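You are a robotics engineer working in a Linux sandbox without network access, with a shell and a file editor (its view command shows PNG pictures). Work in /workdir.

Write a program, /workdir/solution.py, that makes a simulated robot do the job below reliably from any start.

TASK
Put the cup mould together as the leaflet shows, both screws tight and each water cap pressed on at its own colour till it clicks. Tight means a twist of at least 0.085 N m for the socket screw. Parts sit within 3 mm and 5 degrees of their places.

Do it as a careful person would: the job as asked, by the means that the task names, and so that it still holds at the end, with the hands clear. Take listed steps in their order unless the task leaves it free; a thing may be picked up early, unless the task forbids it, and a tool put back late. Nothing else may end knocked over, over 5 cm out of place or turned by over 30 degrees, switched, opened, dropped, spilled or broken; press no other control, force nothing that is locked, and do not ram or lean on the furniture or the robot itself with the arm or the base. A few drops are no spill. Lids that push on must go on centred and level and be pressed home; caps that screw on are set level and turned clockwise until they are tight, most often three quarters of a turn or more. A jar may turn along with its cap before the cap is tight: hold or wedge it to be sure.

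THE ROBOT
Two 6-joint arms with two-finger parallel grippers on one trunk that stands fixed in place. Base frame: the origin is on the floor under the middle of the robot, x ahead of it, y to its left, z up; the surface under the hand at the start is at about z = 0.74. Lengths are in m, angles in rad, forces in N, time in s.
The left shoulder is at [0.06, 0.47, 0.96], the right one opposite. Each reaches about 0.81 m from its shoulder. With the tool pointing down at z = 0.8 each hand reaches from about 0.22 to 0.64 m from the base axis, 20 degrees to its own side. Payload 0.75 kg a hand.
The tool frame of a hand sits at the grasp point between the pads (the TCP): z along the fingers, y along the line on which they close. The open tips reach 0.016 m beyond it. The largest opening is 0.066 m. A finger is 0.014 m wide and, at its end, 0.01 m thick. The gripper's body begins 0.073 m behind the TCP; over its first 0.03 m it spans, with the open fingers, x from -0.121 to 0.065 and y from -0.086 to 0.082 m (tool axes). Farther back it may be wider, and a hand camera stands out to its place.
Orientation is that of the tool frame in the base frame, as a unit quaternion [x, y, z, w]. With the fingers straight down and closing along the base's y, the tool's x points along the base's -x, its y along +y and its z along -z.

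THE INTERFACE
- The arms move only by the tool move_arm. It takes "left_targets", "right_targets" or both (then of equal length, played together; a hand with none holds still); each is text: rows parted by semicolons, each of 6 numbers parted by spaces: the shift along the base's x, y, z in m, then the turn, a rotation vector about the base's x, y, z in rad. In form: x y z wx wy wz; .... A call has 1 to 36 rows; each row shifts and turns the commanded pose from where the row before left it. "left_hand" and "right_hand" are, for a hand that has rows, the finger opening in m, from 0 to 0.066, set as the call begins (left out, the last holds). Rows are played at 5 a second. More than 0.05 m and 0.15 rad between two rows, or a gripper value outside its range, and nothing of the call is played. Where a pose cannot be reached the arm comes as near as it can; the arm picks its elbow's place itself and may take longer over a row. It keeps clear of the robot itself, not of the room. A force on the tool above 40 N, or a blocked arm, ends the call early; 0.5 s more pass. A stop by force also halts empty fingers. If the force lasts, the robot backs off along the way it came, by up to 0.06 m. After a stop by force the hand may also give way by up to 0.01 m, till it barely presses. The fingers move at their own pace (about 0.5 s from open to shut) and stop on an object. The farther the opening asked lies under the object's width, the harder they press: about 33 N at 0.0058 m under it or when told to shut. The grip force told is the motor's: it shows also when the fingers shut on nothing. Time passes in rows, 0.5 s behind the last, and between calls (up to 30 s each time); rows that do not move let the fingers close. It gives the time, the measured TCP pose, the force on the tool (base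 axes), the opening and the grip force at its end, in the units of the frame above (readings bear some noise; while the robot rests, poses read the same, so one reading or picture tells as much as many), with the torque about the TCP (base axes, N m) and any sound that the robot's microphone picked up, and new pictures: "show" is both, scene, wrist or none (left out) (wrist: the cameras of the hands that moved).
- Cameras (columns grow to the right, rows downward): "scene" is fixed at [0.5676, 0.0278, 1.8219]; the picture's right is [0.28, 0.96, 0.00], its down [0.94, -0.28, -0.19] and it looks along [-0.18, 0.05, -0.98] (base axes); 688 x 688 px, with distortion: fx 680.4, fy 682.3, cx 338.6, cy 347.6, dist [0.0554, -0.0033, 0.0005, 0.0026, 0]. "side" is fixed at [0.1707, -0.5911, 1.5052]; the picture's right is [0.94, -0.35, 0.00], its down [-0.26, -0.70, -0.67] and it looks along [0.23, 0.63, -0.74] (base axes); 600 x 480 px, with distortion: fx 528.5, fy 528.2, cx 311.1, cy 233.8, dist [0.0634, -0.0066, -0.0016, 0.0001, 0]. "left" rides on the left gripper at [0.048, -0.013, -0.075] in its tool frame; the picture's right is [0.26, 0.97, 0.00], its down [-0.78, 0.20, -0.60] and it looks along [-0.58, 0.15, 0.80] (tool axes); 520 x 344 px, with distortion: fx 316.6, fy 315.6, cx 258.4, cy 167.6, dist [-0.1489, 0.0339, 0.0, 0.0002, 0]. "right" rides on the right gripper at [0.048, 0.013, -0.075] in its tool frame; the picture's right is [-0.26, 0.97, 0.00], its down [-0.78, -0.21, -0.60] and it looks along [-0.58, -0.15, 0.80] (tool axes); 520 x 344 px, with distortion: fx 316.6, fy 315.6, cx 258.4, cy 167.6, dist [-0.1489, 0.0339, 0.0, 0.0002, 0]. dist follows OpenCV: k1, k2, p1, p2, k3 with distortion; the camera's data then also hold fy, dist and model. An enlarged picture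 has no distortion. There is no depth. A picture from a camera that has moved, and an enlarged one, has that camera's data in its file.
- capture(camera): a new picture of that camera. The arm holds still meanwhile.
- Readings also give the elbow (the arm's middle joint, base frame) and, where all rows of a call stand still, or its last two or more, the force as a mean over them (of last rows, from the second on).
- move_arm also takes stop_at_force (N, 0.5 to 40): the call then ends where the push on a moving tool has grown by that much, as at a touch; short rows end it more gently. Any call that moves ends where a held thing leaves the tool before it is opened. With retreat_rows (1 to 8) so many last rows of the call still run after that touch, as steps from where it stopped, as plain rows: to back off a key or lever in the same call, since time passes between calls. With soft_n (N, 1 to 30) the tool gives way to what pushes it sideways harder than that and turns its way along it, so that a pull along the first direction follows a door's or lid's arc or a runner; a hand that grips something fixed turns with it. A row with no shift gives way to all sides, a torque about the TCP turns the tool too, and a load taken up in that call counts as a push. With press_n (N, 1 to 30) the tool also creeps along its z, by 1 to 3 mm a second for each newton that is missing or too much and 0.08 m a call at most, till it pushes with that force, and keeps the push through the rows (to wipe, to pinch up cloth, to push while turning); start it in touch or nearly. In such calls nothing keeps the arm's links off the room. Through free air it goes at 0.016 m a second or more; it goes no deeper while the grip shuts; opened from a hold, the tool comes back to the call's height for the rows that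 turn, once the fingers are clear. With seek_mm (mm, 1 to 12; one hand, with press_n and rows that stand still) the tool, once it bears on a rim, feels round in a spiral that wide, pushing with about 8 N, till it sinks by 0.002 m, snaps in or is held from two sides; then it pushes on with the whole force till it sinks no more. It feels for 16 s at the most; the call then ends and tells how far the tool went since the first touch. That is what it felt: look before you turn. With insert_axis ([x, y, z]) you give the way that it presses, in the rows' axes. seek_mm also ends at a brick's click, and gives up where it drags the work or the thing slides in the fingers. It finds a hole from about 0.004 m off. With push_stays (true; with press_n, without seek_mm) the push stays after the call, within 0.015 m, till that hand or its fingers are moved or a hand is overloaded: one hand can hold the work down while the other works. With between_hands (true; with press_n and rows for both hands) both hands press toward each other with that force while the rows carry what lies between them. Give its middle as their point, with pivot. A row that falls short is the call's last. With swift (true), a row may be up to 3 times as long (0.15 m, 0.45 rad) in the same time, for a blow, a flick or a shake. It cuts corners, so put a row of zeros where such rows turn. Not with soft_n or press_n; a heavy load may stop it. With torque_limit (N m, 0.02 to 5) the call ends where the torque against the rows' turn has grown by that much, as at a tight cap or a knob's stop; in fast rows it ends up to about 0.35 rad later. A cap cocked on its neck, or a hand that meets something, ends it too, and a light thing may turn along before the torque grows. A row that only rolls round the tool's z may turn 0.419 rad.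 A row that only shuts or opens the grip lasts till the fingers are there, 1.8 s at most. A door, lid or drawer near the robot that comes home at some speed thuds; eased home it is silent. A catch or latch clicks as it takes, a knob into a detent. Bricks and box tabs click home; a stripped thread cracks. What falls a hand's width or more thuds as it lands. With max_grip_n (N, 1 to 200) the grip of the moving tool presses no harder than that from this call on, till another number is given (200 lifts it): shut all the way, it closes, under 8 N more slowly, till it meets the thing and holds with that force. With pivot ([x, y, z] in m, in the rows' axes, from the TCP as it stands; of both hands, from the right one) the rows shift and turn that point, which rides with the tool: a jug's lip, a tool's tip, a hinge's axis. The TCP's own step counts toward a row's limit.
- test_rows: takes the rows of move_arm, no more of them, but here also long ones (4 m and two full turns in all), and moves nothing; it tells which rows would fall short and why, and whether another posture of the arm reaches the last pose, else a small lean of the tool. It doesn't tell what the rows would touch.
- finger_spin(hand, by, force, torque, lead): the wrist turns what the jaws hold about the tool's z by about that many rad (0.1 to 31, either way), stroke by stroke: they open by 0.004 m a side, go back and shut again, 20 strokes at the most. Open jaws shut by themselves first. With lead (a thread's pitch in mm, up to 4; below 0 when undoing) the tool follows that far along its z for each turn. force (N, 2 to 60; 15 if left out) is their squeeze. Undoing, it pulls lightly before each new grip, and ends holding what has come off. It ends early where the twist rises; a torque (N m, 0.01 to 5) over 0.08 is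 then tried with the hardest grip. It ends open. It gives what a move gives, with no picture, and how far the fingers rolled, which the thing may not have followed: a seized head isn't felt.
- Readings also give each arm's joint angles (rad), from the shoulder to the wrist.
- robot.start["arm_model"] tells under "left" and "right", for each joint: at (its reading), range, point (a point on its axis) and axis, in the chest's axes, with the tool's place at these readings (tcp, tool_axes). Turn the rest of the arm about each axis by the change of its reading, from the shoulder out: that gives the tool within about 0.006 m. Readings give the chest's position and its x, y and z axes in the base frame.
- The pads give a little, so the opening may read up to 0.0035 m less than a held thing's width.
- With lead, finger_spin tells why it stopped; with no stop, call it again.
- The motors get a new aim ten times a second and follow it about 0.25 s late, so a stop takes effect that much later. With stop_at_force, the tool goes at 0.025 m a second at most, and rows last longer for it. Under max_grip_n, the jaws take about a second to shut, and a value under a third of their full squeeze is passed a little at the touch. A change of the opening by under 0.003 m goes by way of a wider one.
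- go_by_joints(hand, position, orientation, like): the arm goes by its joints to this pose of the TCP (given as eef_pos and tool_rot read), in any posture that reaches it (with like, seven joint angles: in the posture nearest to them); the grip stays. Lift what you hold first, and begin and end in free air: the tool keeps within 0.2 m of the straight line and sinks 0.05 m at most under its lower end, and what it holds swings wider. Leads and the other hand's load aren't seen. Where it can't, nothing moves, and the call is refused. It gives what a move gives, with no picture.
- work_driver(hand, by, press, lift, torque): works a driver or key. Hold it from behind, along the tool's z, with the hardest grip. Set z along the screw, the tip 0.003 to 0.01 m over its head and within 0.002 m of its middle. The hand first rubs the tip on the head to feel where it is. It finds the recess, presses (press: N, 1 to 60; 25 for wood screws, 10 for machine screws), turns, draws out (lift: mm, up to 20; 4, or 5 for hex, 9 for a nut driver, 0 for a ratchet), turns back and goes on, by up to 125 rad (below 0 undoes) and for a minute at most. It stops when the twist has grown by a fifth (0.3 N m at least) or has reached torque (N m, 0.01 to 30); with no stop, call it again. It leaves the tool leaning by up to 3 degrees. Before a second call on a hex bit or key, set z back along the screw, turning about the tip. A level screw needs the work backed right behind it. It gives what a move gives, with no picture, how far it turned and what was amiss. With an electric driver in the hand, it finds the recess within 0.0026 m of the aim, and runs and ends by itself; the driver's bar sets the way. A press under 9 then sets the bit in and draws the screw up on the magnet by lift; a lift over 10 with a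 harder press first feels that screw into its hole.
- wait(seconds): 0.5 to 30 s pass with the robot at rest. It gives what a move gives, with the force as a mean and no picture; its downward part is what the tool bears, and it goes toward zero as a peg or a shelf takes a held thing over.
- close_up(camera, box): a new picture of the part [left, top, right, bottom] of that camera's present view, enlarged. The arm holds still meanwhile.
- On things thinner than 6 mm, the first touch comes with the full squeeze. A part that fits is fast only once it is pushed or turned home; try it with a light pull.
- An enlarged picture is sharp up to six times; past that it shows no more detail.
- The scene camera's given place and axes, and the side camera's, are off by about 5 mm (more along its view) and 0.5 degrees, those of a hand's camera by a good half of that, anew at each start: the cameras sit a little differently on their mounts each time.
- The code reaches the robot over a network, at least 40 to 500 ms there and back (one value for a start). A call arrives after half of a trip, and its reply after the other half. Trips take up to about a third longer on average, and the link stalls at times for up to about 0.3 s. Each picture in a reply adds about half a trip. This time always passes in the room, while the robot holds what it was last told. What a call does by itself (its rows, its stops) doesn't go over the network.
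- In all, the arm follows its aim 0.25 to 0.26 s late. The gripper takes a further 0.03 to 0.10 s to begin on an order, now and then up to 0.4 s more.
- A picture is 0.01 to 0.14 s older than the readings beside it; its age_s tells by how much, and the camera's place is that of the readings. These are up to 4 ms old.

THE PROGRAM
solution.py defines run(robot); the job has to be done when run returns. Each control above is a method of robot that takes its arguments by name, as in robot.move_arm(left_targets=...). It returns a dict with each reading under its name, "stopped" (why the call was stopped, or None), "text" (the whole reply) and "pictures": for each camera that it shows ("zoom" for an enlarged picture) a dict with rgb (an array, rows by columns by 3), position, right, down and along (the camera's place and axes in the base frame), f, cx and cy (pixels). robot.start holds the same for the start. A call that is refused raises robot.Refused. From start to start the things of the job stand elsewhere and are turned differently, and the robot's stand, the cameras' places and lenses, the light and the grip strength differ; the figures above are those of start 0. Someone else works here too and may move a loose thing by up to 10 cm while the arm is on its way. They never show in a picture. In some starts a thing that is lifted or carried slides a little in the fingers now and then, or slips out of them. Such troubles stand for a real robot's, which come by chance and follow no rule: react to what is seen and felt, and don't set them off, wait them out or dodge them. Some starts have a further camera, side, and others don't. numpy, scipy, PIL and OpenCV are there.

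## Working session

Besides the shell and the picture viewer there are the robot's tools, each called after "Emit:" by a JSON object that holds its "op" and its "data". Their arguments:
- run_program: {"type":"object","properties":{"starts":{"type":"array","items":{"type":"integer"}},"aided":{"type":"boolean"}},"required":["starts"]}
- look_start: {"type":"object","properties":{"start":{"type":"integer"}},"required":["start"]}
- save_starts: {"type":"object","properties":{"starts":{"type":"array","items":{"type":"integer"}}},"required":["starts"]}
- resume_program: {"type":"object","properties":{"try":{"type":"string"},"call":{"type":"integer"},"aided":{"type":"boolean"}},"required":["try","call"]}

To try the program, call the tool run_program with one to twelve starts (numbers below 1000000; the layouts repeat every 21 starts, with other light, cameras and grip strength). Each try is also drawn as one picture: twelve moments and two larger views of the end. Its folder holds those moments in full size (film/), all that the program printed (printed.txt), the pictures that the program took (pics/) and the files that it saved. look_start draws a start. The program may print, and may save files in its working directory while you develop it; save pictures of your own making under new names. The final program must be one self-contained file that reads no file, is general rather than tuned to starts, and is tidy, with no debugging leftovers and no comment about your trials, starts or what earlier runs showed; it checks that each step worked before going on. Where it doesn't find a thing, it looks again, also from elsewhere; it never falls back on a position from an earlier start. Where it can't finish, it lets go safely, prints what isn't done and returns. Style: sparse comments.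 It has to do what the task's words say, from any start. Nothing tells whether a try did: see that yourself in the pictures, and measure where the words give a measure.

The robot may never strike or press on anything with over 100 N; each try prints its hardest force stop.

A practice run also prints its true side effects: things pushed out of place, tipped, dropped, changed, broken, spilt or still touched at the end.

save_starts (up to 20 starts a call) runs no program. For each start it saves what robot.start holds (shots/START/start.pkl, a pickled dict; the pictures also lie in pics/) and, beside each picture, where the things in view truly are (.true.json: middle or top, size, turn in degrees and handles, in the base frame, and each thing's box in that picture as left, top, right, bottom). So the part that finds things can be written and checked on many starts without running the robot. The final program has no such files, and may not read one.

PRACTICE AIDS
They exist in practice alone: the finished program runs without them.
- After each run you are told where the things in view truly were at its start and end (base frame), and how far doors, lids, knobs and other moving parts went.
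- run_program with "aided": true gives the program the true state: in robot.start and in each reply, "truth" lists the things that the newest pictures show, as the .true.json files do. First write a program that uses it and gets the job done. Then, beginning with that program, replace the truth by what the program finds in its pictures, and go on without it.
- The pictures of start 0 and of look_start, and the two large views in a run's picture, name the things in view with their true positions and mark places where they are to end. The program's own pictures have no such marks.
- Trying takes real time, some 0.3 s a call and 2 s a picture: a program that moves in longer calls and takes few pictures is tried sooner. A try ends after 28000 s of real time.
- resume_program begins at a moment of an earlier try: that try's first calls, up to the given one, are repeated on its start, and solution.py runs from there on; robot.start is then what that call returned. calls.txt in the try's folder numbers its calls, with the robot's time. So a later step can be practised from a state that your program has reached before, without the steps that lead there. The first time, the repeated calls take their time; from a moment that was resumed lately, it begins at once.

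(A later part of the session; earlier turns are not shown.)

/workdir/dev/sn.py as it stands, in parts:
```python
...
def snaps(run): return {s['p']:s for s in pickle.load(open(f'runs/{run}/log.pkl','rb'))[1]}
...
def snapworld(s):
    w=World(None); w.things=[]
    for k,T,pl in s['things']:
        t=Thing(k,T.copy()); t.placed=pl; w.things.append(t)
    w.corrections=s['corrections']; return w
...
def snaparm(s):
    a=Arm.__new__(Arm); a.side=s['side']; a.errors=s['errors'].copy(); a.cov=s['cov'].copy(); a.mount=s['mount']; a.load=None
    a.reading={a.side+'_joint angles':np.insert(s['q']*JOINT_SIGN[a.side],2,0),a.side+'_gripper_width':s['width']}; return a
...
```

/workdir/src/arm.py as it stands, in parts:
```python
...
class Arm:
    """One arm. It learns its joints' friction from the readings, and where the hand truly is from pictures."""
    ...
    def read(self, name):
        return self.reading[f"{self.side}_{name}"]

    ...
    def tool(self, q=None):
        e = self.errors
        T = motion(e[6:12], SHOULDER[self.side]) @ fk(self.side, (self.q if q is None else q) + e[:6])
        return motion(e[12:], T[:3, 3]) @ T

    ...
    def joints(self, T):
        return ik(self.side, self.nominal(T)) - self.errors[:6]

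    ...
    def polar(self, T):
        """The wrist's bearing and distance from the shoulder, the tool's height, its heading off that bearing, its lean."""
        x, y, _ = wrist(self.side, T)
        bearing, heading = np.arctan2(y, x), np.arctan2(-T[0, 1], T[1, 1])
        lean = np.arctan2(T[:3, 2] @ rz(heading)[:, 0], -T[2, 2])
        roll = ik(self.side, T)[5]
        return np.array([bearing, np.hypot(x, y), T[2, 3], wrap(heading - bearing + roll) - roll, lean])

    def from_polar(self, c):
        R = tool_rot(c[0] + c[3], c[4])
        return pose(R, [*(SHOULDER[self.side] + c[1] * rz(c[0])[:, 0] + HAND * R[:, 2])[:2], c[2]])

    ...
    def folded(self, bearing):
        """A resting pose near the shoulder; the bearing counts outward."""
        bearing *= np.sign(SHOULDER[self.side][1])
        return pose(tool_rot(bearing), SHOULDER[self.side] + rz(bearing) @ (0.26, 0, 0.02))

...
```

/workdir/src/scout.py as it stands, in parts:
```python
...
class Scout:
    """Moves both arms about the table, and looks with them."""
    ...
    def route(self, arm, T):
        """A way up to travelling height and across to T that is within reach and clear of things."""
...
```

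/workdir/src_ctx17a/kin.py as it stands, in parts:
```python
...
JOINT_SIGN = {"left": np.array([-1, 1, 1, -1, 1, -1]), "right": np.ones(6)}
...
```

```bash
cd /workdir; export OMP_NUM_THREADS=1 OPENBLAS_NUM_THREADS=1; cat dev/geo.py; sed -n 1,112p src/arm.py; grep -n "def snapshot" -A14 dev/log.py
```

```text
import pickle,sys
exec(''.join(open(f).read() for f in ('dev/head.py','src/kin.py','src/shapes.py','src/parts.py','src/vision.py','src/find.py','src/world.py','dev/log.py','src/arm.py','src/plan.py','src/order.py')))
np.set_printoptions(precision=4,suppress=True,linewidth=160)
def fitgen(view,solids,T,basis,others=(),reaches=(12,8,5,3,2,2,2)):
    for reach in reaches:
        E=outline(view,solids,T,others,3); uv,n=pixels_and_normals(view,E,T); d,w=nearest_edges(view,uv,n,reach)
        def mv(x): return pose(rot(x[3:])@T[:3,:3],T[:3,3]+x[:3])
        J=np.stack([((pixels_and_normals(view,E,mv(np.eye(6)[b]*1e-5))[0]-uv)*n).sum(1)/1e-5 for b in basis],1)
        x=np.zeros(len(basis))
        for it in range(5):
            ww=w/(1+((d-J@x)/(reach/4))**2); x=np.linalg.lstsq(J*np.sqrt(ww)[:,None],d*np.sqrt(ww),rcond=None)[0]
        X=np.zeros(6); X[list(basis)]=x; T=mv(X)
    return T
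def coarse(view,solids,T,R=60,others=()):
    E=outline(view,solids,T,others,4); uv,n=pixels_and_normals(view,E,T)
    gx=cv2.Sobel(view.img,-1,1,0)/8; gy=cv2.Sobel(view.img,-1,0,1)/8
    S=np.zeros((2*R+1,2*R+1)); maps={}
    for (u,v),m in zip(uv.round().astype(int),n):
        b=int(round(np.arctan2(m[1],m[0])/np.pi*8))%8
        if b not in maps:
            c,s=np.cos(b*np.pi/8),np.sin(b*np.pi/8); r=np.maximum(np.linalg.norm(gx*c+gy*s,axis=2)-np.linalg.norm(gx*s-gy*c,axis=2),0)
            maps[b]=np.pad(cv2.GaussianBlur(r/(r+6),(0,0),1.5),R)
        S+=maps[b][v:v+2*R+1,u:u+2*R+1]
    j,i=np.unravel_index(S.argmax(),S.shape)
    return np.array([i-R,j-R])
def shift_plane(view,T,duv):
    p=T[:3,3]; J=np.stack([(view.project(p+e*1e-4)-view.project(p))/1e-4 for e in np.eye(3)[:2]],1)
    return pose(T[:3,:3],p+np.r_[np.linalg.solve(J,duv),0])
def draw(view,items,scale=1,crop=None,others=()):
    im=cv2.resize(view.rgb,None,fx=scale,fy=scale,interpolation=cv2.INTER_CUBIC)
    for k,(solids,T) in enumerate(items):
        E=outline(view,solids,T,[b for j,b in enumerate(items) if j!=k]+list(others),4/scale); uv=pixels_and_normals(view,E,T)[0]
        for u,v in (uv+.5)*scale-.5: cv2.circle(im,(int(u*16),int(v*16)),12,(0,255,0),-1,cv2.LINE_AA,4)
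    if crop is not None:
        (u,v),h=crop; u,v=int(u*scale),int(v*scale); im=np.pad(im,((h,h),(h,h),(0,0)))[v:v+2*h,u:u+2*h]
    return im
NAME={'copper core':'core','brass stripper ring':'ring','guide pillar':'pillar','steel cavity insert':'insert','socket screw':'screw','sprue bush':'bush','wide locating ring':'collar','blue water cap':'blue cap','blue stripper plate':'stripper','thick cavity plate':'cavity','black runner plate':'runner'}
def dimfit(build,p0,obs,prior=1.0,reaches=(10,8,6,5,4,3,3,2,2),verbose=True):
    """obs: list of [view,T,sigma6,others]"""
    names=list(p0); x=np.array([p0[k] for k in names],float); x0=x.copy(); T0=[o[1].copy() for o in obs]
    acc=[np.zeros(6) for o in obs]
    for reach in reaches:
        rows=[];res=[];ws=[]
        for k,o in enumerate(obs):
            view,T,sig=o[:3]; others=o[3] if len(o)>3 else []
            own=apply(inv(T),view.T[:3,3]); S=build(**dict(zip(names,x)))
            steps=[3*np.linalg.norm(own-(s.lo+s.hi)/2)/view.f[0] for s in S]
            def allc(x): return np.vstack([c for s,st in zip(build(**dict(zip(names,x))),steps) for c in s.curves(own,st)])
            E=allc(x); X=apply(T,E[:,:3]); seen=view.within(view.project(X))&~hidden(X,view.T[:3,3],[(S,T),*others])
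            E=E[seen]; uv,n=pixels_and_normals(view,E,T); d,w=nearest_edges(view,uv,n,reach)
            J=np.zeros((len(E),len(x)+6*len(obs)))
            for i in range(len(x)):
                for eps in (1e-4,-1e-4):
                    xx=x.copy(); xx[i]+=eps; E2=allc(xx)
                    if len(E2)==len(seen): break
                J[:,i]=((pixels_and_normals(view,E2[seen],T)[0]-uv)*n).sum(1)/eps
            for b in range(6):
                e=np.eye(6)[b]*1e-6
                J[:,len(x)+6*k+b]=((pixels_and_normals(view,E,pose(rot(e[3:])@T[:3,:3],T[:3,3]+e[:3]))[0]-uv)*n).sum(1)/1e-6
            rows.append(J);res.append(d);ws.append(w)
        J=np.vstack(rows);d=np.concatenate(res);w=np.concatenate(ws)
        sig=np.r_[np.ones(len(x))*prior,np.concatenate([o[2] for o in obs])]; off=np.r_[x-x0,np.concatenate(acc)]
        u=np.zeros(J.shape[1])
        for it in range(6):
            ww=w/(1+((d-J@u)/(reach/4))**2)
            H=(J*ww[:,None]).T@J+np.diag(1/sig**2); u=np.linalg.solve(H,J.T@(ww*d)-off/sig**2)
        x=x+u[:len(x)]
        for k,o in enumerate(obs):
            e=u[len(x)+6*k:][:6]; acc[k]+=e; o[1]=pose(rot(e[3:])@o[1][:3,:3],o[1][:3,3]+e[:3])
    sd=np.sqrt(np.diag(np.linalg.inv(H)))
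    if verbose: print(' '.join(f'{k}={v:.2f}({s:.2f})' for k,v,s in zip(names,x,sd)),'rms',np.sqrt((ww*(d-J@u)**2).sum()/ww.sum()).round(2))
    return dict(zip(names,x))
SIG=np.array([.02,.02,.006,.01,.01,.05])
def toolT(r,side): return pose(Rotation.from_quat(r[side+'_tool_rot']).as_matrix(),r[side+'_eef_pos'])
import json,glob
def truth(i):
    seen={}
    for f in glob.glob(f'shots/{i%21}/pics/*.true.json'):
        for x in json.load(open(f))['things']: seen[(x['name'],tuple(x['centre']))]=x
    return [(NAME[x['name']],pose(rz(np.radians(x['yaw'])),[*x['centre'][:2],x['foot_top_z'][0]])) for x in seen.values()]
class FakeWorld(World):
    def __init__(s,d): World.__init__(s,None); s.d=d
    def mk(s,p,camera,white=None):
        v=View(p); v.T=s.corrections.get(camera,np.eye(4))@v.T; v.white=table_colour(v) if white is None else white; return v
    def picture(s,camera,box=None,white=None): return s.mk(s.d[camera],camera)
    def mould_view(s,camera,whole,base): return s.mk(s.d['mould'],camera,whole.white)
    def tiles(s,camera,whole): return [s.mk(t,camera,whole.white) for t in s.d['tiles']]
def true_base(i):
    pl=max((T for k,T in truth(i) if k=='pillar'),key=lambda T:T[1,3]); return pose(rz(-np.pi/2),[pl[0,3]-.137,pl[1,3]-.1,.74])
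def compare(w,i):
    D=true_base(i)@inv(w.one('base').T); txt=[]
    for k,T in truth(i):
        c=[np.linalg.norm((D@t.T-T)[:3,3])*1e3 for t in w.things if t.kind==k]
        if not c or min(c)>1.2: txt.append(f'{k}:{min(c+[999]):.1f}')
    return txt


OPEN = 0.066
PINCH = np.array([0.0041, 0, 0.0125])
TRAVEL = TABLE + 0.185
REACH = 0.596
STAND = (0.17, 0.825)
LOWEST = np.array([-1.75, -1.6, 0.48, -3.0, 0.22, -3.0])
HIGHEST = np.array([1.75, 1.21, 3.0, 3.0, 2.15, 3.0])
BAND = np.array([1.8, 12.5, 6.5, 2.2, 2.8, 3.0]) * 1e-3
GIVE = np.array([0, 2.1, 1.9, 14, 7.7, 0]) * 1e-3
JERK = np.array([0.8, 2.0, 2.2, 0.9, 1.7, 1.0]) * 1e-3
TICK = 1.534e-3
LOCAL = np.array([0.0005] * 3 + [0.0012] * 3)
ERRORS = np.r_[0.02, 0.012, 0.012, 0.06, 0.04, 0.04, [0.007] * 3, [0.002] * 3, LOCAL]


class Trouble(Exception):
    """A step did not work."""


def lever(r):
    """Carries a small motion, shift and turn, over to a point r away."""
    return np.block([[np.eye(3), np.cross(np.eye(3), r).T], [np.zeros((3, 3)), np.eye(3)]])


def raised(T, height):
    return pose(p=height * UP) @ T


def backed(T, distance):
    return T @ pose(p=-distance * UP)


def spaced(length):
    return np.linspace(0, length, 1 + int(np.ceil(length / 0.015)))


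def straight(A, B, step):
    x = small_motion(B @ inv(A), A[:3, 3])
    n = 1 + int(max(np.linalg.norm(x[:3]) / step, np.linalg.norm(x[3:]) / 0.11))
    return [motion(x * k / n, A[:3, 3]) @ A for k in range(1, n + 1)]


class Arm:
    """One arm. It learns its joints' friction from the readings, and where the hand truly is from pictures."""

    def __init__(self, robot, side):
        self.robot, self.side, self.reading = robot, side, robot.start
        self.load = self.hold = self.grip = self.shown = None
        self.push, self.opening, self.retreat, self.clicks, self.mishaps = 0.0, OPEN, (0, 0), 0, Counter()
        self.aim = fk(side, self.q + 0.7 * self.sag(self.q))
        self.band = BAND.copy()
        self.friction_cov = np.array([np.diag([0.004, b / 5]) ** 2 for b in BAND])
        self.errors, self.cov = np.zeros(18), np.diag(ERRORS ** 2)
        told = pose(Rotation.from_quat(self.read("tool_rot")).as_matrix(), self.read("eef_pos"))
        self.mount = inv(told) @ View(robot.start["pictures"][side]).T

    def read(self, name):
        return self.reading[f"{self.side}_{name}"]

    @property
    def q(self):
        return np.delete(self.read("joint angles"), 2) * JOINT_SIGN[self.side]

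    @property
    def width(self):
        return self.read("gripper_width")

    def sag(self, q):
        """How far each joint's aim must lead to bear the weight of the arm and its load, and to push down."""
        T, points, axes = chain(self.side, q)
        load = (MASS.get(self.load.kind, 0) if self.load else 0) - self.push / 9.81
        masses = ((0.8, points[1:3].mean(0), 1), (0.7, points[2:4].mean(0), 2), (1.2, apply(T, -0.12 * UP), 5),
                  (load, apply(T, PINCH), 5))
        return GIVE * sum(9.81 * m * (np.cross(at - points, UP) * axes).sum(1) * (np.arange(6) <= last)
                          for m, at, last in masses)

    def tool(self, q=None):
        e = self.errors
        T = motion(e[6:12], SHOULDER[self.side]) @ fk(self.side, (self.q if q is None else q) + e[:6])
        return motion(e[12:], T[:3, 3]) @ T

    def held(self):
        return self.tool() @ self.grip

    def nominal(self, T):
        T = T.copy()
        T[..., :3, 3] -= self.errors[12:15]
        T[..., :3, :3] = rot(-self.errors[15:]) @ T[..., :3, :3]
        return inv(motion(self.errors[6:12], SHOULDER[self.side])) @ T

    def joints(self, T):
        return ik(self.side, self.nominal(T)) - self.errors[:6]

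    def meets_body(self, T):
        """Whether the hand comes near the robot's stand or the arm's own foot."""
        T, foot = self.nominal(T), SHOULDER[self.side]
        meets, near = np.array(np.linalg.norm(wrist(self.side, T)[..., :2], axis=-1) < 0.2), T[..., 0, 3] < 0.41
        x, y, z = np.moveaxis(apply_each(T[near], hand_points(self.side, OPEN, 30)).astype(np.float32), -1, 0)
        stand = np.hypot(np.maximum(x - STAND[0], 0), np.maximum(z - STAND[1], 0)) < 0.032
        meets[near] |= (stand | (np.hypot(x - foot[0], y - foot[1]) < 0.125)).any(-1)
        return meets

    def reaches(self, T):
        q = self.joints(T)
        fit = np.array(((q > LOWEST) & (q < HIGHEST)).all(-1) & (q[..., 2] + self.errors[2] > LOWEST[2]))
        fit[fit] = ~self.meets_body(T[fit])
        return fit

    def slopes(self, q, point):
        """How the hand moves at the point with each of the hidden errors."""
19:def snapshot(arm):
20-    w = WORLD[0]
21-    SNAPS.append(dict(p=CALLS[3], side=arm.side, q=arm.q, errors=arm.errors.copy(), cov=arm.cov.copy(), mount=arm.mount, width=arm.width,
22-                      load=w.things.index(arm.load) if arm.load in w.things else None, grip=arm.grip, tool=arm.tool(),
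23-                      things=[(t.kind, t.T.copy(), t.placed) for t in w.things], corrections=dict(w.corrections)))
24-TRUTH = {}
25-def tell_truth(kind):
26-    for x in TRUTH.get("last", []):
27-        if {"collar": "locating", "ring": "stripper ring", "red cap": "red water", "blue cap": "blue water"}.get(kind, kind) in x["name"]:
28-            log("      TRUE", {k: v for k, v in x.items() if k not in ("box", "handles")})
29-class Late(Exception): pass
30-class Counted:
31-    def __init__(s, robot):
32-        s.robot, s.start, s.Refused = robot, robot.start, robot.Refused
33-        s.seen = {}
```

```bash
cd /workdir; export OMP_NUM_THREADS=1 OPENBLAS_NUM_THREADS=1; cat dev/mc.py; time timeout 200 python3 dev/mock.py 5 | tail -5
```

```text
exec(open('dev/p1.py').read().split("if __name__")[0])
exec(open('src/scout.py').read())
NOTES=[]
def log(*a):
    if str(a[0]).startswith('NOTE'): NOTES.append(' '.join(map(str,a)))
def setq(a,T,width=None):
    a.reading=dict(a.reading); a.reading[a.side+'_joint angles']=np.insert(a.joints(T)*JOINT_SIGN[a.side],2,0)
def scenario(seed,kinds=None):
    rng=np.random.default_rng(seed); i=int(rng.integers(21))
    arms=mkarms(i); w=mkworld(i); w.red_side=1; B=w.one('base').T; P=Planner(w,arms)
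    stage=STAGE[rng.choice(kinds)] if kinds else int(rng.choice([0,0,1,1,2,2,3,4,5,5,6,7,7,7,8,9,11]))
    for st in STEPS[:stage]:
        for G in P.goals(st.kind):
            ts=P.waiting(st.kind)
            if not ts: w.things.append(Thing(st.kind,G)); ts=w.things[-1:]
            ts[0].T=G; ts[0].placed=True
    kind=STEPS[stage].kind; ts=P.waiting(kind); G=P.goals(kind)
    if len(ts)==2: ts[1].T=G[1]; ts[1].placed=True
    for t in P.waiting():
        if t.kind!=kind: P.times[t]=99
        if t.kind=='screw' and kind!='screw': w.things.remove(t)
    t=ts[0]; w.upset.add(kind); w.things.remove(t)
    for _ in range(300):
        s=rng.choice([rng.random(),1.0]); p=t.T[:3,3]*(1-s)+G[0][:3,3]*s+rng.normal(0,0.05,3); p[2]=TABLE
        if kind in PLATES:
            T=upright(yaw_of(B)+rng.normal(0,0.25+0.6*(1-s)),p)
            if rng.random()<0.25: T=T@rolled(kind,2)
        else:
            rests=SHAPES[kind][0].rests(); R=rests[rng.integers(len(rests))] if rng.random()<0.8 else np.eye(4)
            if kind in SYMMETRIC and R[2,2]<-0.9: R=np.eye(4)
            T=upright(rng.random()*6.283,p)@R; T[:2,3]+=p[:2]-Thing(kind,T).middle[:2]
            lv=heights(p,w.bodies()); T[2,3]+=lv
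        if gap(apply(T,SHAPES[kind][0].skin),w.bodies()).min()>-0.0005 and p[0]>0.27: break
    t.T=T; w.things.append(t)
    return i,w,arms,P,stage,t,B
def run(seed,kinds=None):
    i,w,arms,P,stage,t,B=scenario(seed,kinds); t0=time.time(); NOTES.clear()
    sc=Scout.__new__(Scout); sc.world,sc.arms,sc.out=w,arms,[]
    for a in arms: setq(a,a.folded(PARKING[0]))
    out=[f'{seed} L{i} {t.kind} at {((inv(B)@pose(p=t.middle))[:3,3]*1e3).round()} abs {t.middle[:2].round(2)} up {(inv(B)@t.T)[:3,2].round(1)}']; res='LOOP'
    try:
        for n in range(6):
            m=P.next_move(stage); p=m.plan; a=p.arm; th=m.thing
            out.append(f'{th.kind}:{a.side[0]}{np.degrees(p.hold.lean):.0f}/{p.take.cost:.0f}/{p.put.cost:.0f}'+'F'*m.final)
            tool=th.T@p.take.turn@p.hold.tool
            sc.route(a,a.way_up(backed(tool,LOOK_BACK),0,p.take.back-LOOK_BACK)[-1])
            a.load,a.hold,a.grip=th,p.hold,inv(p.hold.tool); setq(a,a.way_up(tool,*p.take.way)[-1])
            tool=m.goal@p.put.turn@p.hold.tool
            sc.route(a,a.way_up(raised(tool,max(p.put.way[0],0.02) if m.final else 0.016))[-1])
            th.T=m.goal@p.put.turn; a.load=None; setq(a,a.way_up(tool,0,p.put.back)[-1]); sc.route(a,a.folded(PARKING[0])); setq(a,a.folded(PARKING[0]))
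            if m.final: res='ok'; break
    except Trouble as e: res='FAIL '+str(e)
    print(res,'|',' '.join(out),NOTES or '',round(time.time()-t0),flush=True)
if __name__=='__main__' and sys.argv[0].endswith('mc.py'):
    kinds=sys.argv[3].split(',') if len(sys.argv)>3 else None
    for s in (range(int(sys.argv[1]),int(sys.argv[2])) if ',' not in sys.argv[1] else map(int,sys.argv[1].strip(',').split(','))): run(s,kinds)
[644 p177 1244s 34r 34c] NOTE twist 0.27 44.0
[670 p186 1311s 36r 36c] NOTE pecks key screw 1
[680 p186 1331s 36r 36c] NOTE twist 0.27 44.0
[723 p199 1416s 38r 38c] NOTE pecks key holder 1
[845, 1623.3000000000045, 1797920815.7932014, 234]
real	0m41.742s
user	0m41.005s
sys	0m0.563s
```

```bash
cd /workdir; export OMP_NUM_THREADS=1 OPENBLAS_NUM_THREADS=1; sed -n 1,30p dev/p1.py; grep -n "class Hold\|Hold = \|namedtuple" src/*.py; cat > dev/r1.py <<'EOF'
exec(open('dev/sn.py').read())
exec(open('src/scout.py').read())
def log(*a): print(*a)
S=snaps('034_start113'); s=S[56]
w=snapworld(s)
d=pickle.load(open(f'shots/{113%21}/start.pkl','rb'))
class R: start=d
arms=[Arm(R,'left'),Arm(R,'right')]
a=arms[1]; b=snaparm(s); a.errors=b.errors; a.reading=b.reading; a.mount=b.mount
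a.load=w.things[s['load']]; a.grip=s['grip']
l=arms[0]; l.reading=dict(l.reading); l.reading['left_joint angles']=np.insert(l.joints(l.folded(0.92))*JOINT_SIGN['left'],2,0)
sc=Scout.__new__(Scout); sc.world,sc.arms,sc.out=w,arms,[a]
print(a.q,a.polar(a.tool()))
for c in ([0.28,0.46,0.92,1.16,0.78],[0.67,0.52,0.92,0.63,0.78]):
    T=a.from_polar(np.array(c)); t=time.time()
    try:
        r=np.array(sc.route(a,T)); print(len(r),time.time()-t); print(a.joints(r)[::3].round(2)); print(r[::3,:3,3].round(3))
    except Trouble as e: print(e)
t=time.time(); r=np.array(sc.route(a,a.folded(0.92))); print(len(r),time.time()-t)
EOF
timeout 200 python3 dev/r1.py 2>&1 | grep -v barred
```

```text
exec(open('dev/geo.py').read())
import time
class R: pass
LEAF=pickle.load(open('my/leaf.pkl','rb'))
def mkworld(i):
    w=World(None); B=true_base(i); w.things=[Thing('base',B),Thing('rack',B@RACK_BEHIND),Thing('key',B@HOLDER_BESIDE@IN_HOLDER),Thing('holder',B@HOLDER_BESIDE),Thing('leaflet',LEAF[i][0] if i not in (4,11,13) else B@pose(p=(0,.27,0)))]
    w.things+=[Thing(k,T) for k,T in truth(i)]
    if i not in (4,11,13) and w.has_room('red cap',LEAF[i][1]): w.things.append(Thing('red cap',LEAF[i][1]))
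    return w
def mkarms(i):
    r=R(); r.start=pickle.load(open(f'shots/{i}/start.pkl','rb')); return [Arm(r,s) for s in('left','right')]
if __name__=='__main__' and sys.argv[0].endswith('p1.py'):
  for i in map(int,sys.argv[1:]):
    arms=mkarms(i); w=mkworld(i); w.red_side=1; B=w.one('base').T; t0=time.time(); out=[]; P=Planner(w,arms)
    for stage,step in enumerate(STEPS):
        n=0
        while P.goals(step.kind) and P.waiting(step.kind) and n<6:
            n+=1
            try: m=P.next_move(stage)
            except Trouble as e:
                t=P.waiting(step.kind)[0]; out.append(f'FAIL {e} {(inv(B)@t.T)[:2,3]*1e3}'); t.T=P.goals(step.kind)[0]; t.placed=True; continue
            p=m.plan
            if p.cost>14 or not m.final: out.append(f'{m.thing.kind}:{p.arm.side[0]}{np.degrees(p.hold.lean):.0f}/{p.take.cost:.0f}/{p.put.cost:.0f}'+(f'{p.take.way}' if p.take.way[1] else '')+(f'b{p.take.back}' if p.take.back>.06 else '')+('' if m.final else f'@{stage}{((inv(B)@m.thing.T)[:2,3]*1e3).round()}->{((inv(B)@m.goal)[:2,3]*1e3).round()}')+('WEB' if p.hold.cost>29 else ''))
            m.thing.T=m.goal; m.thing.placed=m.final
    print(i,B[:2,3].round(2),' '.join(out),round(time.time()-t0),flush=True)
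src/order.py:5:Step = namedtuple("Step", "kind places foot rim")
src/order.py:21:Move = namedtuple("Move", "thing plan goal final")
src/plan.py:47:Hold = namedtuple("Hold", "cost lean tool width openings skew", defaults=[np.eye(4)])
src/plan.py:198:Stance = namedtuple("Stance", "cost turn opening back way")
src/plan.py:199:Plan = namedtuple("Plan", "cost arm hold take put")
[ 0.545 -0.126  2.429  1.248  0.141  1.962] [ 0.5541  0.242   0.9243 -3.096  -0.7967]
NOTE swing 0
32 1.3939399719238281
[[ 0.55 -0.13  2.43  1.23  0.14  1.98]
 [ 0.52 -0.07  2.34  1.2   0.22  1.63]
 [ 0.49 -0.01  2.26  1.17  0.3   1.28]
 [ 0.47  0.05  2.17  1.13  0.38  0.93]
 [ 0.44  0.11  2.08  1.1   0.46  0.58]
 [ 0.42  0.17  2.    1.07  0.54  0.23]
 [ 0.39  0.23  1.91  1.04  0.62 -0.12]
 [ 0.36  0.29  1.83  1.01  0.7  -0.47]
 [ 0.34  0.35  1.74  0.98  0.78 -0.82]
 [ 0.31  0.41  1.65  0.95  0.86 -1.17]
 [ 0.29  0.47  1.57  0.92  0.95 -1.52]]
[[ 0.373 -0.248  0.925]
 [ 0.389 -0.233  0.93 ]
 [ 0.406 -0.221  0.933]
 [ 0.421 -0.211  0.936]
 [ 0.437 -0.203  0.937]
 [ 0.452 -0.197  0.937]
 [ 0.466 -0.194  0.936]
 [ 0.48  -0.193  0.934]
 [ 0.493 -0.193  0.931]
 [ 0.505 -0.196  0.927]
 [ 0.517 -0.201  0.922]]
NOTE swing 0
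27 0.905559778213501
[[ 0.55 -0.13  2.43  1.23  0.14  1.98]
 [ 0.56 -0.03  2.29  1.17  0.21  1.63]
 [ 0.57  0.06  2.14  1.11  0.27  1.29]
 [ 0.59  0.15  2.    1.05  0.34  0.94]
 [ 0.6   0.25  1.86  0.99  0.41  0.59]
 [ 0.62  0.34  1.72  0.92  0.47  0.24]
 [ 0.63  0.44  1.57  0.86  0.54 -0.11]
 [ 0.64  0.53  1.43  0.8   0.61 -0.46]
 [ 0.66  0.62  1.29  0.74  0.67 -0.81]]
[[ 0.373 -0.248  0.925]
 [ 0.397 -0.213  0.936]
 [ 0.418 -0.18   0.944]
 [ 0.437 -0.149  0.949]
 [ 0.453 -0.12   0.95 ]
 [ 0.468 -0.092  0.949]
 [ 0.48  -0.067  0.945]
 [ 0.491 -0.044  0.937]
 [ 0.5   -0.024  0.928]]
NOTE swing 0
26 1.0111546516418457
```

```bash
cd /workdir; for f in runs/0{28,29,30,31,32,33,34}_start*/log.txt; do n=$(grep -c "left the tool\|has slipped" $f); if [ $n -gt 0 ]; then echo "$f: $(grep -n "looking for" $f | head -4 | sed 's/.*\] *looking for//' | tr '\n' ' ') :: $(grep "NOTE gave up\|NOTE done" $f | cut -c1-100)"; fi; done; ls -d runs/03[0-4]_start* | wc -l; head -c 1500 runs/034_start113/calls.txt; cat runs/034_start113/printed.txt | head -20
```

```text
runs/029_start49/log.txt:  ['core']  ['screw']  ['screw']  ['screw']  :: 
runs/029_start55/log.txt:  ['core']  ['core']  :: 
runs/029_start79/log.txt:  ['ring']  ['screw']  ['screw']  ['screw']  :: [820 p295 1852s 1915r 352c] NOTE gave up: no way to reach the screw
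runs/032_start4/log.txt:  :: 
runs/033_start102/log.txt:  ['bush']  ['bush']  ['ring']  ['ring']  :: 
runs/033_start89/log.txt:  ['bush']  ['bush']  ['bush']  ['insert']  :: 
runs/033_start96/log.txt:  ['insert']  ['insert']  ['insert']  ['insert']  :: 
runs/034_start108/log.txt:  ['core']  ['ring']  ['screw']  ['screw']  :: 
runs/034_start109/log.txt:  ['insert']  ['insert']  ['insert']  ['insert']  :: 
runs/034_start113/log.txt:  ['core']  :: [176 p56 436s 484r 90c] NOTE gave up: no way for the right arm
runs/034_start124/log.txt:  ['core']  ['stripper']  ['stripper']  ['stripper', 'screw']  :: [859 p380 2591s 2668r 949c] NOTE gave up: the stripper is not in sight
runs/034_start184/log.txt:  ['ring']  :: 
38
1 7.9 s move_arm
2 8.7 s move_arm
3 16.6 s move_arm
4 18.0 s move_arm
5 18.1 s capture
6 19.7 s close_up
7 23.0 s close_up
8 23.2 s close_up
9 23.4 s close_up
10 23.6 s close_up
11 23.8 s close_up
12 23.9 s close_up
13 47.7 s move_arm
14 47.8 s capture
15 51.7 s move_arm
16 51.8 s capture
17 55.5 s move_arm
18 55.6 s capture
19 60.9 s move_arm
20 61.0 s capture
21 65.5 s move_arm
22 65.7 s capture
23 77.7 s move_arm
24 78.9 s move_arm
25 85.4 s move_arm
26 85.5 s capture
27 89.8 s move_arm
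28 89.9 s capture
29 93.8 s move_arm
30 93.9 s capture
31 99.5 s move_arm
32 99.6 s capture
33 103.5 s move_arm
34 103.6 s capture
35 118.3 s move_arm
36 119.3 s move_arm
37 127.2 s move_arm
38 129.3 s move_arm
39 129.4 s capture
40 132.3 s move_arm
41 132.4 s capture
42 135.2 s move_arm
43 137.1 s move_arm
44 138.7 s move_arm
45 140.3 s move_arm
46 141.8 s move_arm
47 143.0 s move_arm
48 147.8 s move_arm
49 147.9 s capture
50 153.9 s move_arm
51 154.1 s capture
52 156.1 s move_arm
53 157.5 s move_arm
54 157.6 s capture
55 158.9 s move_arm
56 160.2 s move_arm
57 162.8 s move_arm
58 162.9 s capture
59 167.9 s move_arm
60 185.6 s move_arm
61 185.7 s capture
62 188.7 s move_arm
63 188.8 s capture
64 191.7 s move_arm
65 193.3 s move_arm
66 194.9 s move_arm
67 196.6 s move_arm
68 197.8 s move_arm
69 202.2 s move_arm
70 202.3 s capture
71 207.7 s move_arm
72 207.8 s capture
73 209.9 s move_arm
74 211.5 s move_arm
75 212.9 s move_arm
76 213.0 s capture
77 214.5 s move_arm
78 215.7 s move_arm
79 21Trying again: the right arm was stopped: stopped in row 12 (right hand): the held thing left the tool; the commanded pose is now the measured one.
Trying again: no way for the right arm.
Trying again: no way for the right arm.
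Trying again: no way for the right arm.
Trying again: no way for the right arm.
Trying again: no way for the right arm.
Trying again: no way for the right arm.
Trying again: no way for the right arm.
Trying again: no way for the right arm.
Gave up: no way for the right arm. Not done: fitting the core, fitting the ring, fitting the pillar, fitting the stripper, fitting the cavity, fitting the insert, fitting the runner, fitting the screw, fitting the bush, fitting the collar, fitting the red cap, fitting the blue cap, tightening the screws.
[149 p46 364s 403r 64c] TROUBLE the right arm was stopped: stopped in row 12 (right hand): the held thing left the tool; the commanded
[162 p53 395s 440r 76c] NOTE examined core True 0.53 [ 0.4583 -0.1745  0.755 ] [-0.79 -0.62  0.  ]
[175 p56 433s 460r 78c] TROUBLE no way for the right arm
[176 p56 436s 463r 79c] TROUBLE no way for the right arm
[176 p56 436s 465r 81c] TROUBLE no way for the right arm
[176 p56 436s 467r 82c] TROUBLE no way for the right arm
[176 p56 436s 469r 84c] TROUBLE no way for the right arm
[176 p56 436s 473r 85c] TROUBLE no way for the right arm
[176 p56 436s 479r 87c] TROUBLE no way for the right arm
[176 p56 436s 482r 89c] TROUBLE no way for the right arm
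```

```bash
cd /workdir; cat src/job.py
```

```text
THREAD_TURNS, PITCH = 4, 0.001
# The twist is reckoned from the motors, so it must read well over the 0.085 N m that are asked for.
TIGHT, AMPLE = 0.2, 0.27
SIXTH, PLAY = np.radians([60, 8])
PATIENCE = 6000


class Job(Fitter):
    """Builds the mould in the leaflet's order."""

    def __init__(self, robot):
        super().__init__(robot)
        self.planner = self.key_plan = self.worker = self.key_yaw = self.was = self.unread = None
        self.seated, self.places, self.strokes = [], [], Counter()

    def run_in(self, screw):
        """Turns the screw down by strokes of the whole hand about its axis, till the fingers slide on it."""
        arm, hold, yaws = self.planner.strokes(screw)
        log("run in", arm.side, np.degrees(hold.lean), np.degrees(yaws[[0, -1]]), hold.tool[:3, 3])  #D
        plate, opening = self.world.top(), hold.openings[0]
        place, screw.heading, firm = (inv(plate.T) @ screw.T)[:, 3], None, False

        def at(yaw, height=0.0):
            screw.T[:2, 3] = (plate.T @ place)[:2]
            return upright(yaw, [*screw.T[:2, 3], TABLE + SCREW_HOME + height]) @ hold.tool

        self.travel(arm, arm.way_up(at(yaws[0], 0.012)), opening)
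        arm.opening, arm.retreat = opening, (0.02, 0)
        while self.strokes[screw, "hand"] < 60:
            self.strokes[screw, "hand"] += 1
            left = 2 * np.pi * THREAD_TURNS - screw.turned
            screw.T[2, 3] = TABLE + SCREW_HOME + PITCH * max(left / 2 / np.pi, 0)
            view, head = self.sight(arm, screw), apply(screw.T, 0.021 * UP)
            if left < 0:
                near, before = arm.enlarge(view, head, 0.03), screw.heading
                keep("socket", CALLS[3], screw.T.copy(), near)  #D
                screw.heading, clear = socket_heading(near, screw.T, [arm.own_fingers()])
                log("   heading", np.degrees(screw.heading).round(1), round(clear, 2))  #D
                if firm and before is not None and abs(wrap(6 * (screw.heading - before))) < 1:
                    self.seated.append(screw)
                    log("NOTE seated", np.degrees(screw.turned).round())  #D
                    return self.withdraw(arm)
            height = max(screw.T[2, 3] - TABLE - SCREW_HOME - 0.001, 0.0007)
            arm.line(at(yaws[0], height + 0.001), 0.004)
            arm.settle(at(yaws[0], height), head, SNUG * (1, 1, 0.8, 1, 1, 1), 4 if left > 0 else 7)
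            arm.relax(0)
            log("   shut", arm.width, (small_motion(arm.tool() @ inv(at(yaws[0])), head) * 1e3).round(1))  #D
            yaw, bite = yaws[0], 0.0065 < arm.width < 0.0108
            firm = bite and (arm.tool() - at(yaw, height))[2, 3] < 0.0016
            if bite:
                span = left + 0.6 if left >= 0 else SIXTH / 2 + 0.01
                arm.go([at(y, height) for y in yaws[1:] if yaws[0] - y < span], free=False)
                yaw -= wrap(yaws[0] - yaw_of(arm.tool() @ inv(hold.tool)) - 2) + 2
                screw.turned += yaws[0] - yaw
            log("   turned", np.degrees(screw.turned).round(), arm.width, arm.read("contact_force"), arm.read("wrist_torque"), (small_motion(arm.tool() @ inv(at(yaw)), head) * 1e3).round(1))  #D
            arm.relax(opening)
            arm.go([at(yaw, 0.006), *(at(y, 0.012) for y in np.linspace(yaw, yaws[0], 2 + int((yaws[0] - yaw) / 0.14)))])
        raise Trouble("the screw does not run down")

    def hand_over(self, giver, hold):
        taker = self.other(giver)
        self.travel(giver, [self.planner.meeting(giver, taker, hold) @ inv(giver.grip)])
        giver.check_grip(giver.view())
        stance = Stance(0, HALF_TURN, hold.openings[0], LOOK_BACK, (0, 0))
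        self.take(giver.load, Plan(0, taker, hold, stance, stance))

    def fetch_key(self):
        """Gives the arm that holds the key ready for work."""
        key = self.world.one("key")
        if not any(arm.load for arm in self.arms):
            self.key_plan, self.worker = self.planner.key_plans(self.seated)
            log("key", self.key_plan.arm.side, np.degrees(self.key_plan.hold.lean), self.key_plan.take, self.worker and np.degrees(self.worker[1].lean))  #D
            self.wanted, self.key_yaw = key, yaw_of(key.T @ self.key_plan.take.turn)
            self.take(key, self.key_plan)
        if self.worker and self.key_plan.arm.load:
            self.hand_over(self.key_plan.arm, self.worker[1])
        return next(arm for arm in self.arms if arm.load)

    def tighten(self, screw):
        """Turns the seated screw on with the key, a little at a time, till the twist has risen or the stroke ends."""
        def twist():
            shaft = (arm.held() - arm.tool())[:3, 3] * (1, 1, 0)
            return (arm.read("wrist_torque") - np.cross(shaft, arm.read("contact_force")))[2]

        arm = self.fetch_key()
        yaws = self.planner.key_stroke(arm, arm.hold, screw)[1]
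        self.strokes[screw, "key"] += 1
        if yaws is None or self.strokes[screw, "key"] > 14:
            raise Trouble("the key does not get the screw tight")
        start = yaws[0] - (yaws[0] - screw.heading) % SIXTH
        heads = [upright(yaw, apply(screw.T, SCREW * UP)) for yaw in np.arange(start, yaws[-1] - 0.01, -PLAY / 2)]
        log("stroke", np.degrees([yaws[0], start, yaws[-1]]).round())  #D
        self.travel(arm, arm.way_up(raised(heads[0], 0.025) @ inv(arm.grip)))
        arm.go([raised(heads[0], 0.025) @ pose(rz(turn)) @ inv(arm.grip) for turn in (PLAY / 2, PLAY, PLAY, PLAY / 2, 0)])
        idle = twist()
        log("   idle", round(idle, 3), arm.read("wrist_torque"))  #D
        self.sight(arm)
        arm.retreat = (0.02, 0)
        self.peck(arm, screw, heads[0], heads[::5] + heads[-1:])
        depth, self.unread = (arm.held() - heads[0])[2, 3], screw
        for head in heads[2:]:
            arm.go([raised(head, depth) @ inv(arm.grip)], free=False, push=4.0)
            screw.twist = twist() - idle
            log("   turned", round(screw.twist, 3), self.off(arm, head), arm.read("contact_force"), arm.read("wrist_torque"), arm.width)  #D
            if screw.twist > AMPLE or wrap(yaw_of(arm.held()) - yaw_of(head)) > 0.045:
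                break
        log("NOTE twist", round(screw.twist, 2), np.degrees(start - yaw_of(head)).round())  #D
        self.ease_out(arm)
        self.withdraw(arm)

    def ease_out(self, arm):
        """Takes the twist off the key and wiggles it out of the socket."""
        arm.relax()
        start = arm.held()
        turns = np.r_[0.6 * PLAY, [1.2 * PLAY] * 2, 1.2 * PLAY + 0.05 * np.sin(np.arange(17) * np.pi / 2)]
        heights = np.r_[0, 0, 0, np.linspace(0, 0.01, 17)]
        poses = [raised(start, height) @ pose(rz(turn)) @ inv(arm.grip) for turn, height in zip(turns, heights)]
        arm.go(poses[:3], free=False)
        log("   turned back", self.off(arm, start), arm.read("contact_force"), arm.read("wrist_torque"), arm.width)  #D
        arm.go(poses[3:], free=False)
        log("   eased out", self.off(arm, start), arm.read("contact_force"), arm.read("wrist_torque"), arm.width)  #D

    def read_socket(self, screw):
        """Reads the heading of the screw's socket, for the next stroke of the key."""
        arm, head = min(self.arms, key=lambda a: a.load is not None), apply(screw.T, SCREW * UP)
        self.park(self.other(arm))
        vantages = list(self.vantages(arm, head, [self.other(arm).tool()]))
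        if not vantages:
            raise Trouble("no way to see the screw")
        self.travel(arm, [min(vantages, key=lambda v: v[1][2] / (v[1] @ v[1]))[0]], OPEN)
        near = arm.enlarge(self.sight(arm, screw), head, 0.03)
        keep("socket", CALLS[3], screw.T.copy(), near)  #D
        screw.heading, self.unread = socket_heading(near, screw.T, [])[0], None
        log("NOTE heading", np.degrees(screw.heading).round(1))  #D

    def return_key(self):
        arm, stance, holder = self.key_plan.arm, self.key_plan.take, self.world.one("holder")
        if not arm.load:
            self.hand_over(self.other(arm), self.key_plan.hold)
        key, home = arm.load, upright(self.key_yaw, apply(holder.T, IN_HOLDER[:3, 3]))
        mouth = raised(home, (HOLDER - KEY_FOOT) * MM)
        self.travel(arm, arm.way_up(raised(mouth, 0.02) @ inv(arm.grip)))
        self.sight(arm)
        arm.retreat = stance.way
        self.peck(arm, holder, mouth, [home])
        self.lower(arm, home)
        self.park(self.other(arm))
        self.let_go(arm, stance, home)
        self.look_at(arm, key)
        self.wanted = None
        self.withdraw(arm)

    def carry_out(self, move):
        arm, thing = move.plan.arm, move.thing
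        log(thing.kind, arm.side, np.degrees(move.plan.hold.lean).round(), [(round(s.cost, 1), round(yaw_of(s.turn), 2), *np.round([s.opening, s.back, *s.way], 3).tolist()) for s in move.plan[3:]], thing.T[:3, 3], move.goal[:3, 3], move.final)  #D
        self.wanted, self.was = thing, Thing(thing.kind, thing.T)
        arm.mishaps[thing.kind, move.plan.hold.lean] += 1
        self.take(thing, move.plan)
        (self.fit if move.final else self.stand)(arm, move.plan.put, move.goal)
        arm.mishaps[thing.kind, move.plan.hold.lean] -= 1
        self.wanted = None

    def pull_free(self, arm):
        """Lifts the load clear. A part that sticks in the mould or in the rack is left there."""
        try:
            self.withdraw(arm)
        except Trouble:
            thing = arm.load
            if thing.kind == "key":
                self.ease_out(arm)
            elif gap(apply(arm.held(), thing.solids[0].skin), self.world.bodies(thing)).min() < 0:
                thing.T, arm.load, arm.retreat = arm.held(), None, (0, LOOK_BACK)

    def free_hands(self):
        """Takes the hands away from the work, and sets down the part that they still hold."""
        for arm in self.out[:]:
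            if arm.load and not arm.lost_load():
                self.pull_free(arm)
            elif arm.load:
                arm.load.T, arm.load = arm.held(), None
            if not arm.load:
                arm.relax(max(arm.opening, arm.width))
            self.withdraw(arm)
        for arm in self.arms:
            if arm.load and arm.load.loose:
                self.stand(arm, *self.planner.refuge(arm))
                self.wanted = None

    def recover(self):
        """Clears the hands and finds again the thing that they were at."""
        self.free_hands()
        world, thing = self.world, self.wanted
        if thing and not any(arm.load for arm in self.arms):
            if thing.kind == "key":
                self.clear_view()
                whole = world.picture("scene")
                world.find_key(whole, world.tiles("scene", whole))
            elif thing in world.things and not thing.placed:
                world.things.remove(thing)
                world.lost = [self.was, thing]
                world.on_mould = gap(np.r_[thing.middle[:2], TABLE][None], [world.one("base").body])[0] < 0.02
                self.places = [t.middle for t in world.lost][:1 + (np.linalg.norm(thing.middle - self.was.middle) > 0.08)]
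            self.wanted = None
        if world.missing() and not any(arm.load for arm in self.arms):
            world.upset.update(world.missing())
            self.search(self.places)
            world.on_mould = True

    def next_move(self, stage):
        """Where there seems to be no way to a part, its place is doubted."""
        try:
            return self.planner.next_move(stage)
        except Trouble:
            for thing in self.planner.waiting(STEPS[stage].kind)[-1:]:
                self.wanted = self.was = thing
                self.world.not_there += [thing] * (not thing.examined)
            raise

    def advance(self, stage):
        """Takes the next action of this step of the leaflet; False when none is left."""
        screws = [t for t in self.world.things if t.kind == "screw" and t.placed]
        loose, slack = [t for t in screws if t not in self.seated], [t for t in screws if t.twist < TIGHT]
        if self.planner.goals(STEPS[stage].kind):
            self.carry_out(self.next_move(stage))
        elif loose:
            self.run_in(loose[0])
        elif self.unread in slack:
            self.read_socket(self.unread)
        elif slack:
            self.tighten(slack[0])
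        elif any(arm.load for arm in self.arms):
            self.return_key()
        else:
            return False
        return True

    def assemble(self):
        for stage in range(len(STEPS)):
            troubles, troubled, busy = 0, False, True
            while busy:
                try:
                    if troubled:
                        self.recover()
                    troubled = False
                    busy = self.advance(stage)
                except Trouble as trouble:
                    log("TROUBLE", trouble)  #D
                    troubles, troubled = troubles + 1, True
                    if troubles > 9 or max(arm.reading["t"] for arm in self.arms) > PATIENCE:
                        raise
                    print(f"Trying again: {trouble}.")

    def prepare(self):
        self.clear_view()
        self.world.find_parts(*self.world.find_fixtures("scene"))
        log("missing", self.world.missing())  #D
        for arm in self.arms:
            self.calibrate(arm)
        self.search()
        self.planner = Planner(self.world, self.arms)

    def undone(self):
        things = self.world.things
        left = [f"fitting the {kind}" for kind in STAGE if sum(t.placed and t.kind == kind for t in things) < COUNT[kind]]
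        left += ["tightening the screws"] * (sum(t.twist >= TIGHT for t in things) < 2)
        return ", ".join(left or ["putting the key back"])

    def put_down(self, arm):
        """Lowers the load onto whatever lies under it, and lets go."""
        bottom = apply(arm.held(), arm.load.solids[-1].skin)[:, 2].min()
        with suppress(Trouble):
            arm.line(raised(arm.tool(), TABLE - bottom), 0.005, free=False, stop_at_force=15)
        self.let_go(arm, NO_STANCE._replace(back=LOOK_BACK), arm.held())

    def finish(self):
        """Leaves both hands empty and clear of the work."""
        for attempt in range(5):
            with suppress(Trouble, self.robot.Refused):
                for arm in self.arms:
                    if arm.load and attempt > 1:
                        self.put_down(arm)
                self.free_hands()
                if any(arm.load for arm in self.arms):
                    self.return_key()
                for arm in self.out[:]:
                    self.park(arm)
                return

    def work(self):
        try:
            self.prepare()
            self.assemble()
            twists = " and ".join(f"{screw.twist:.2f}" for screw in self.seated)
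            print(f"Done. The twist on the screws read {twists} N m.")
        except (Trouble, self.robot.Refused) as trouble:
            log("NOTE gave up:", trouble)  #D
            print(f"Gave up: {trouble}. Not done: {self.undone()}.")
        finally:
            self.finish()
```

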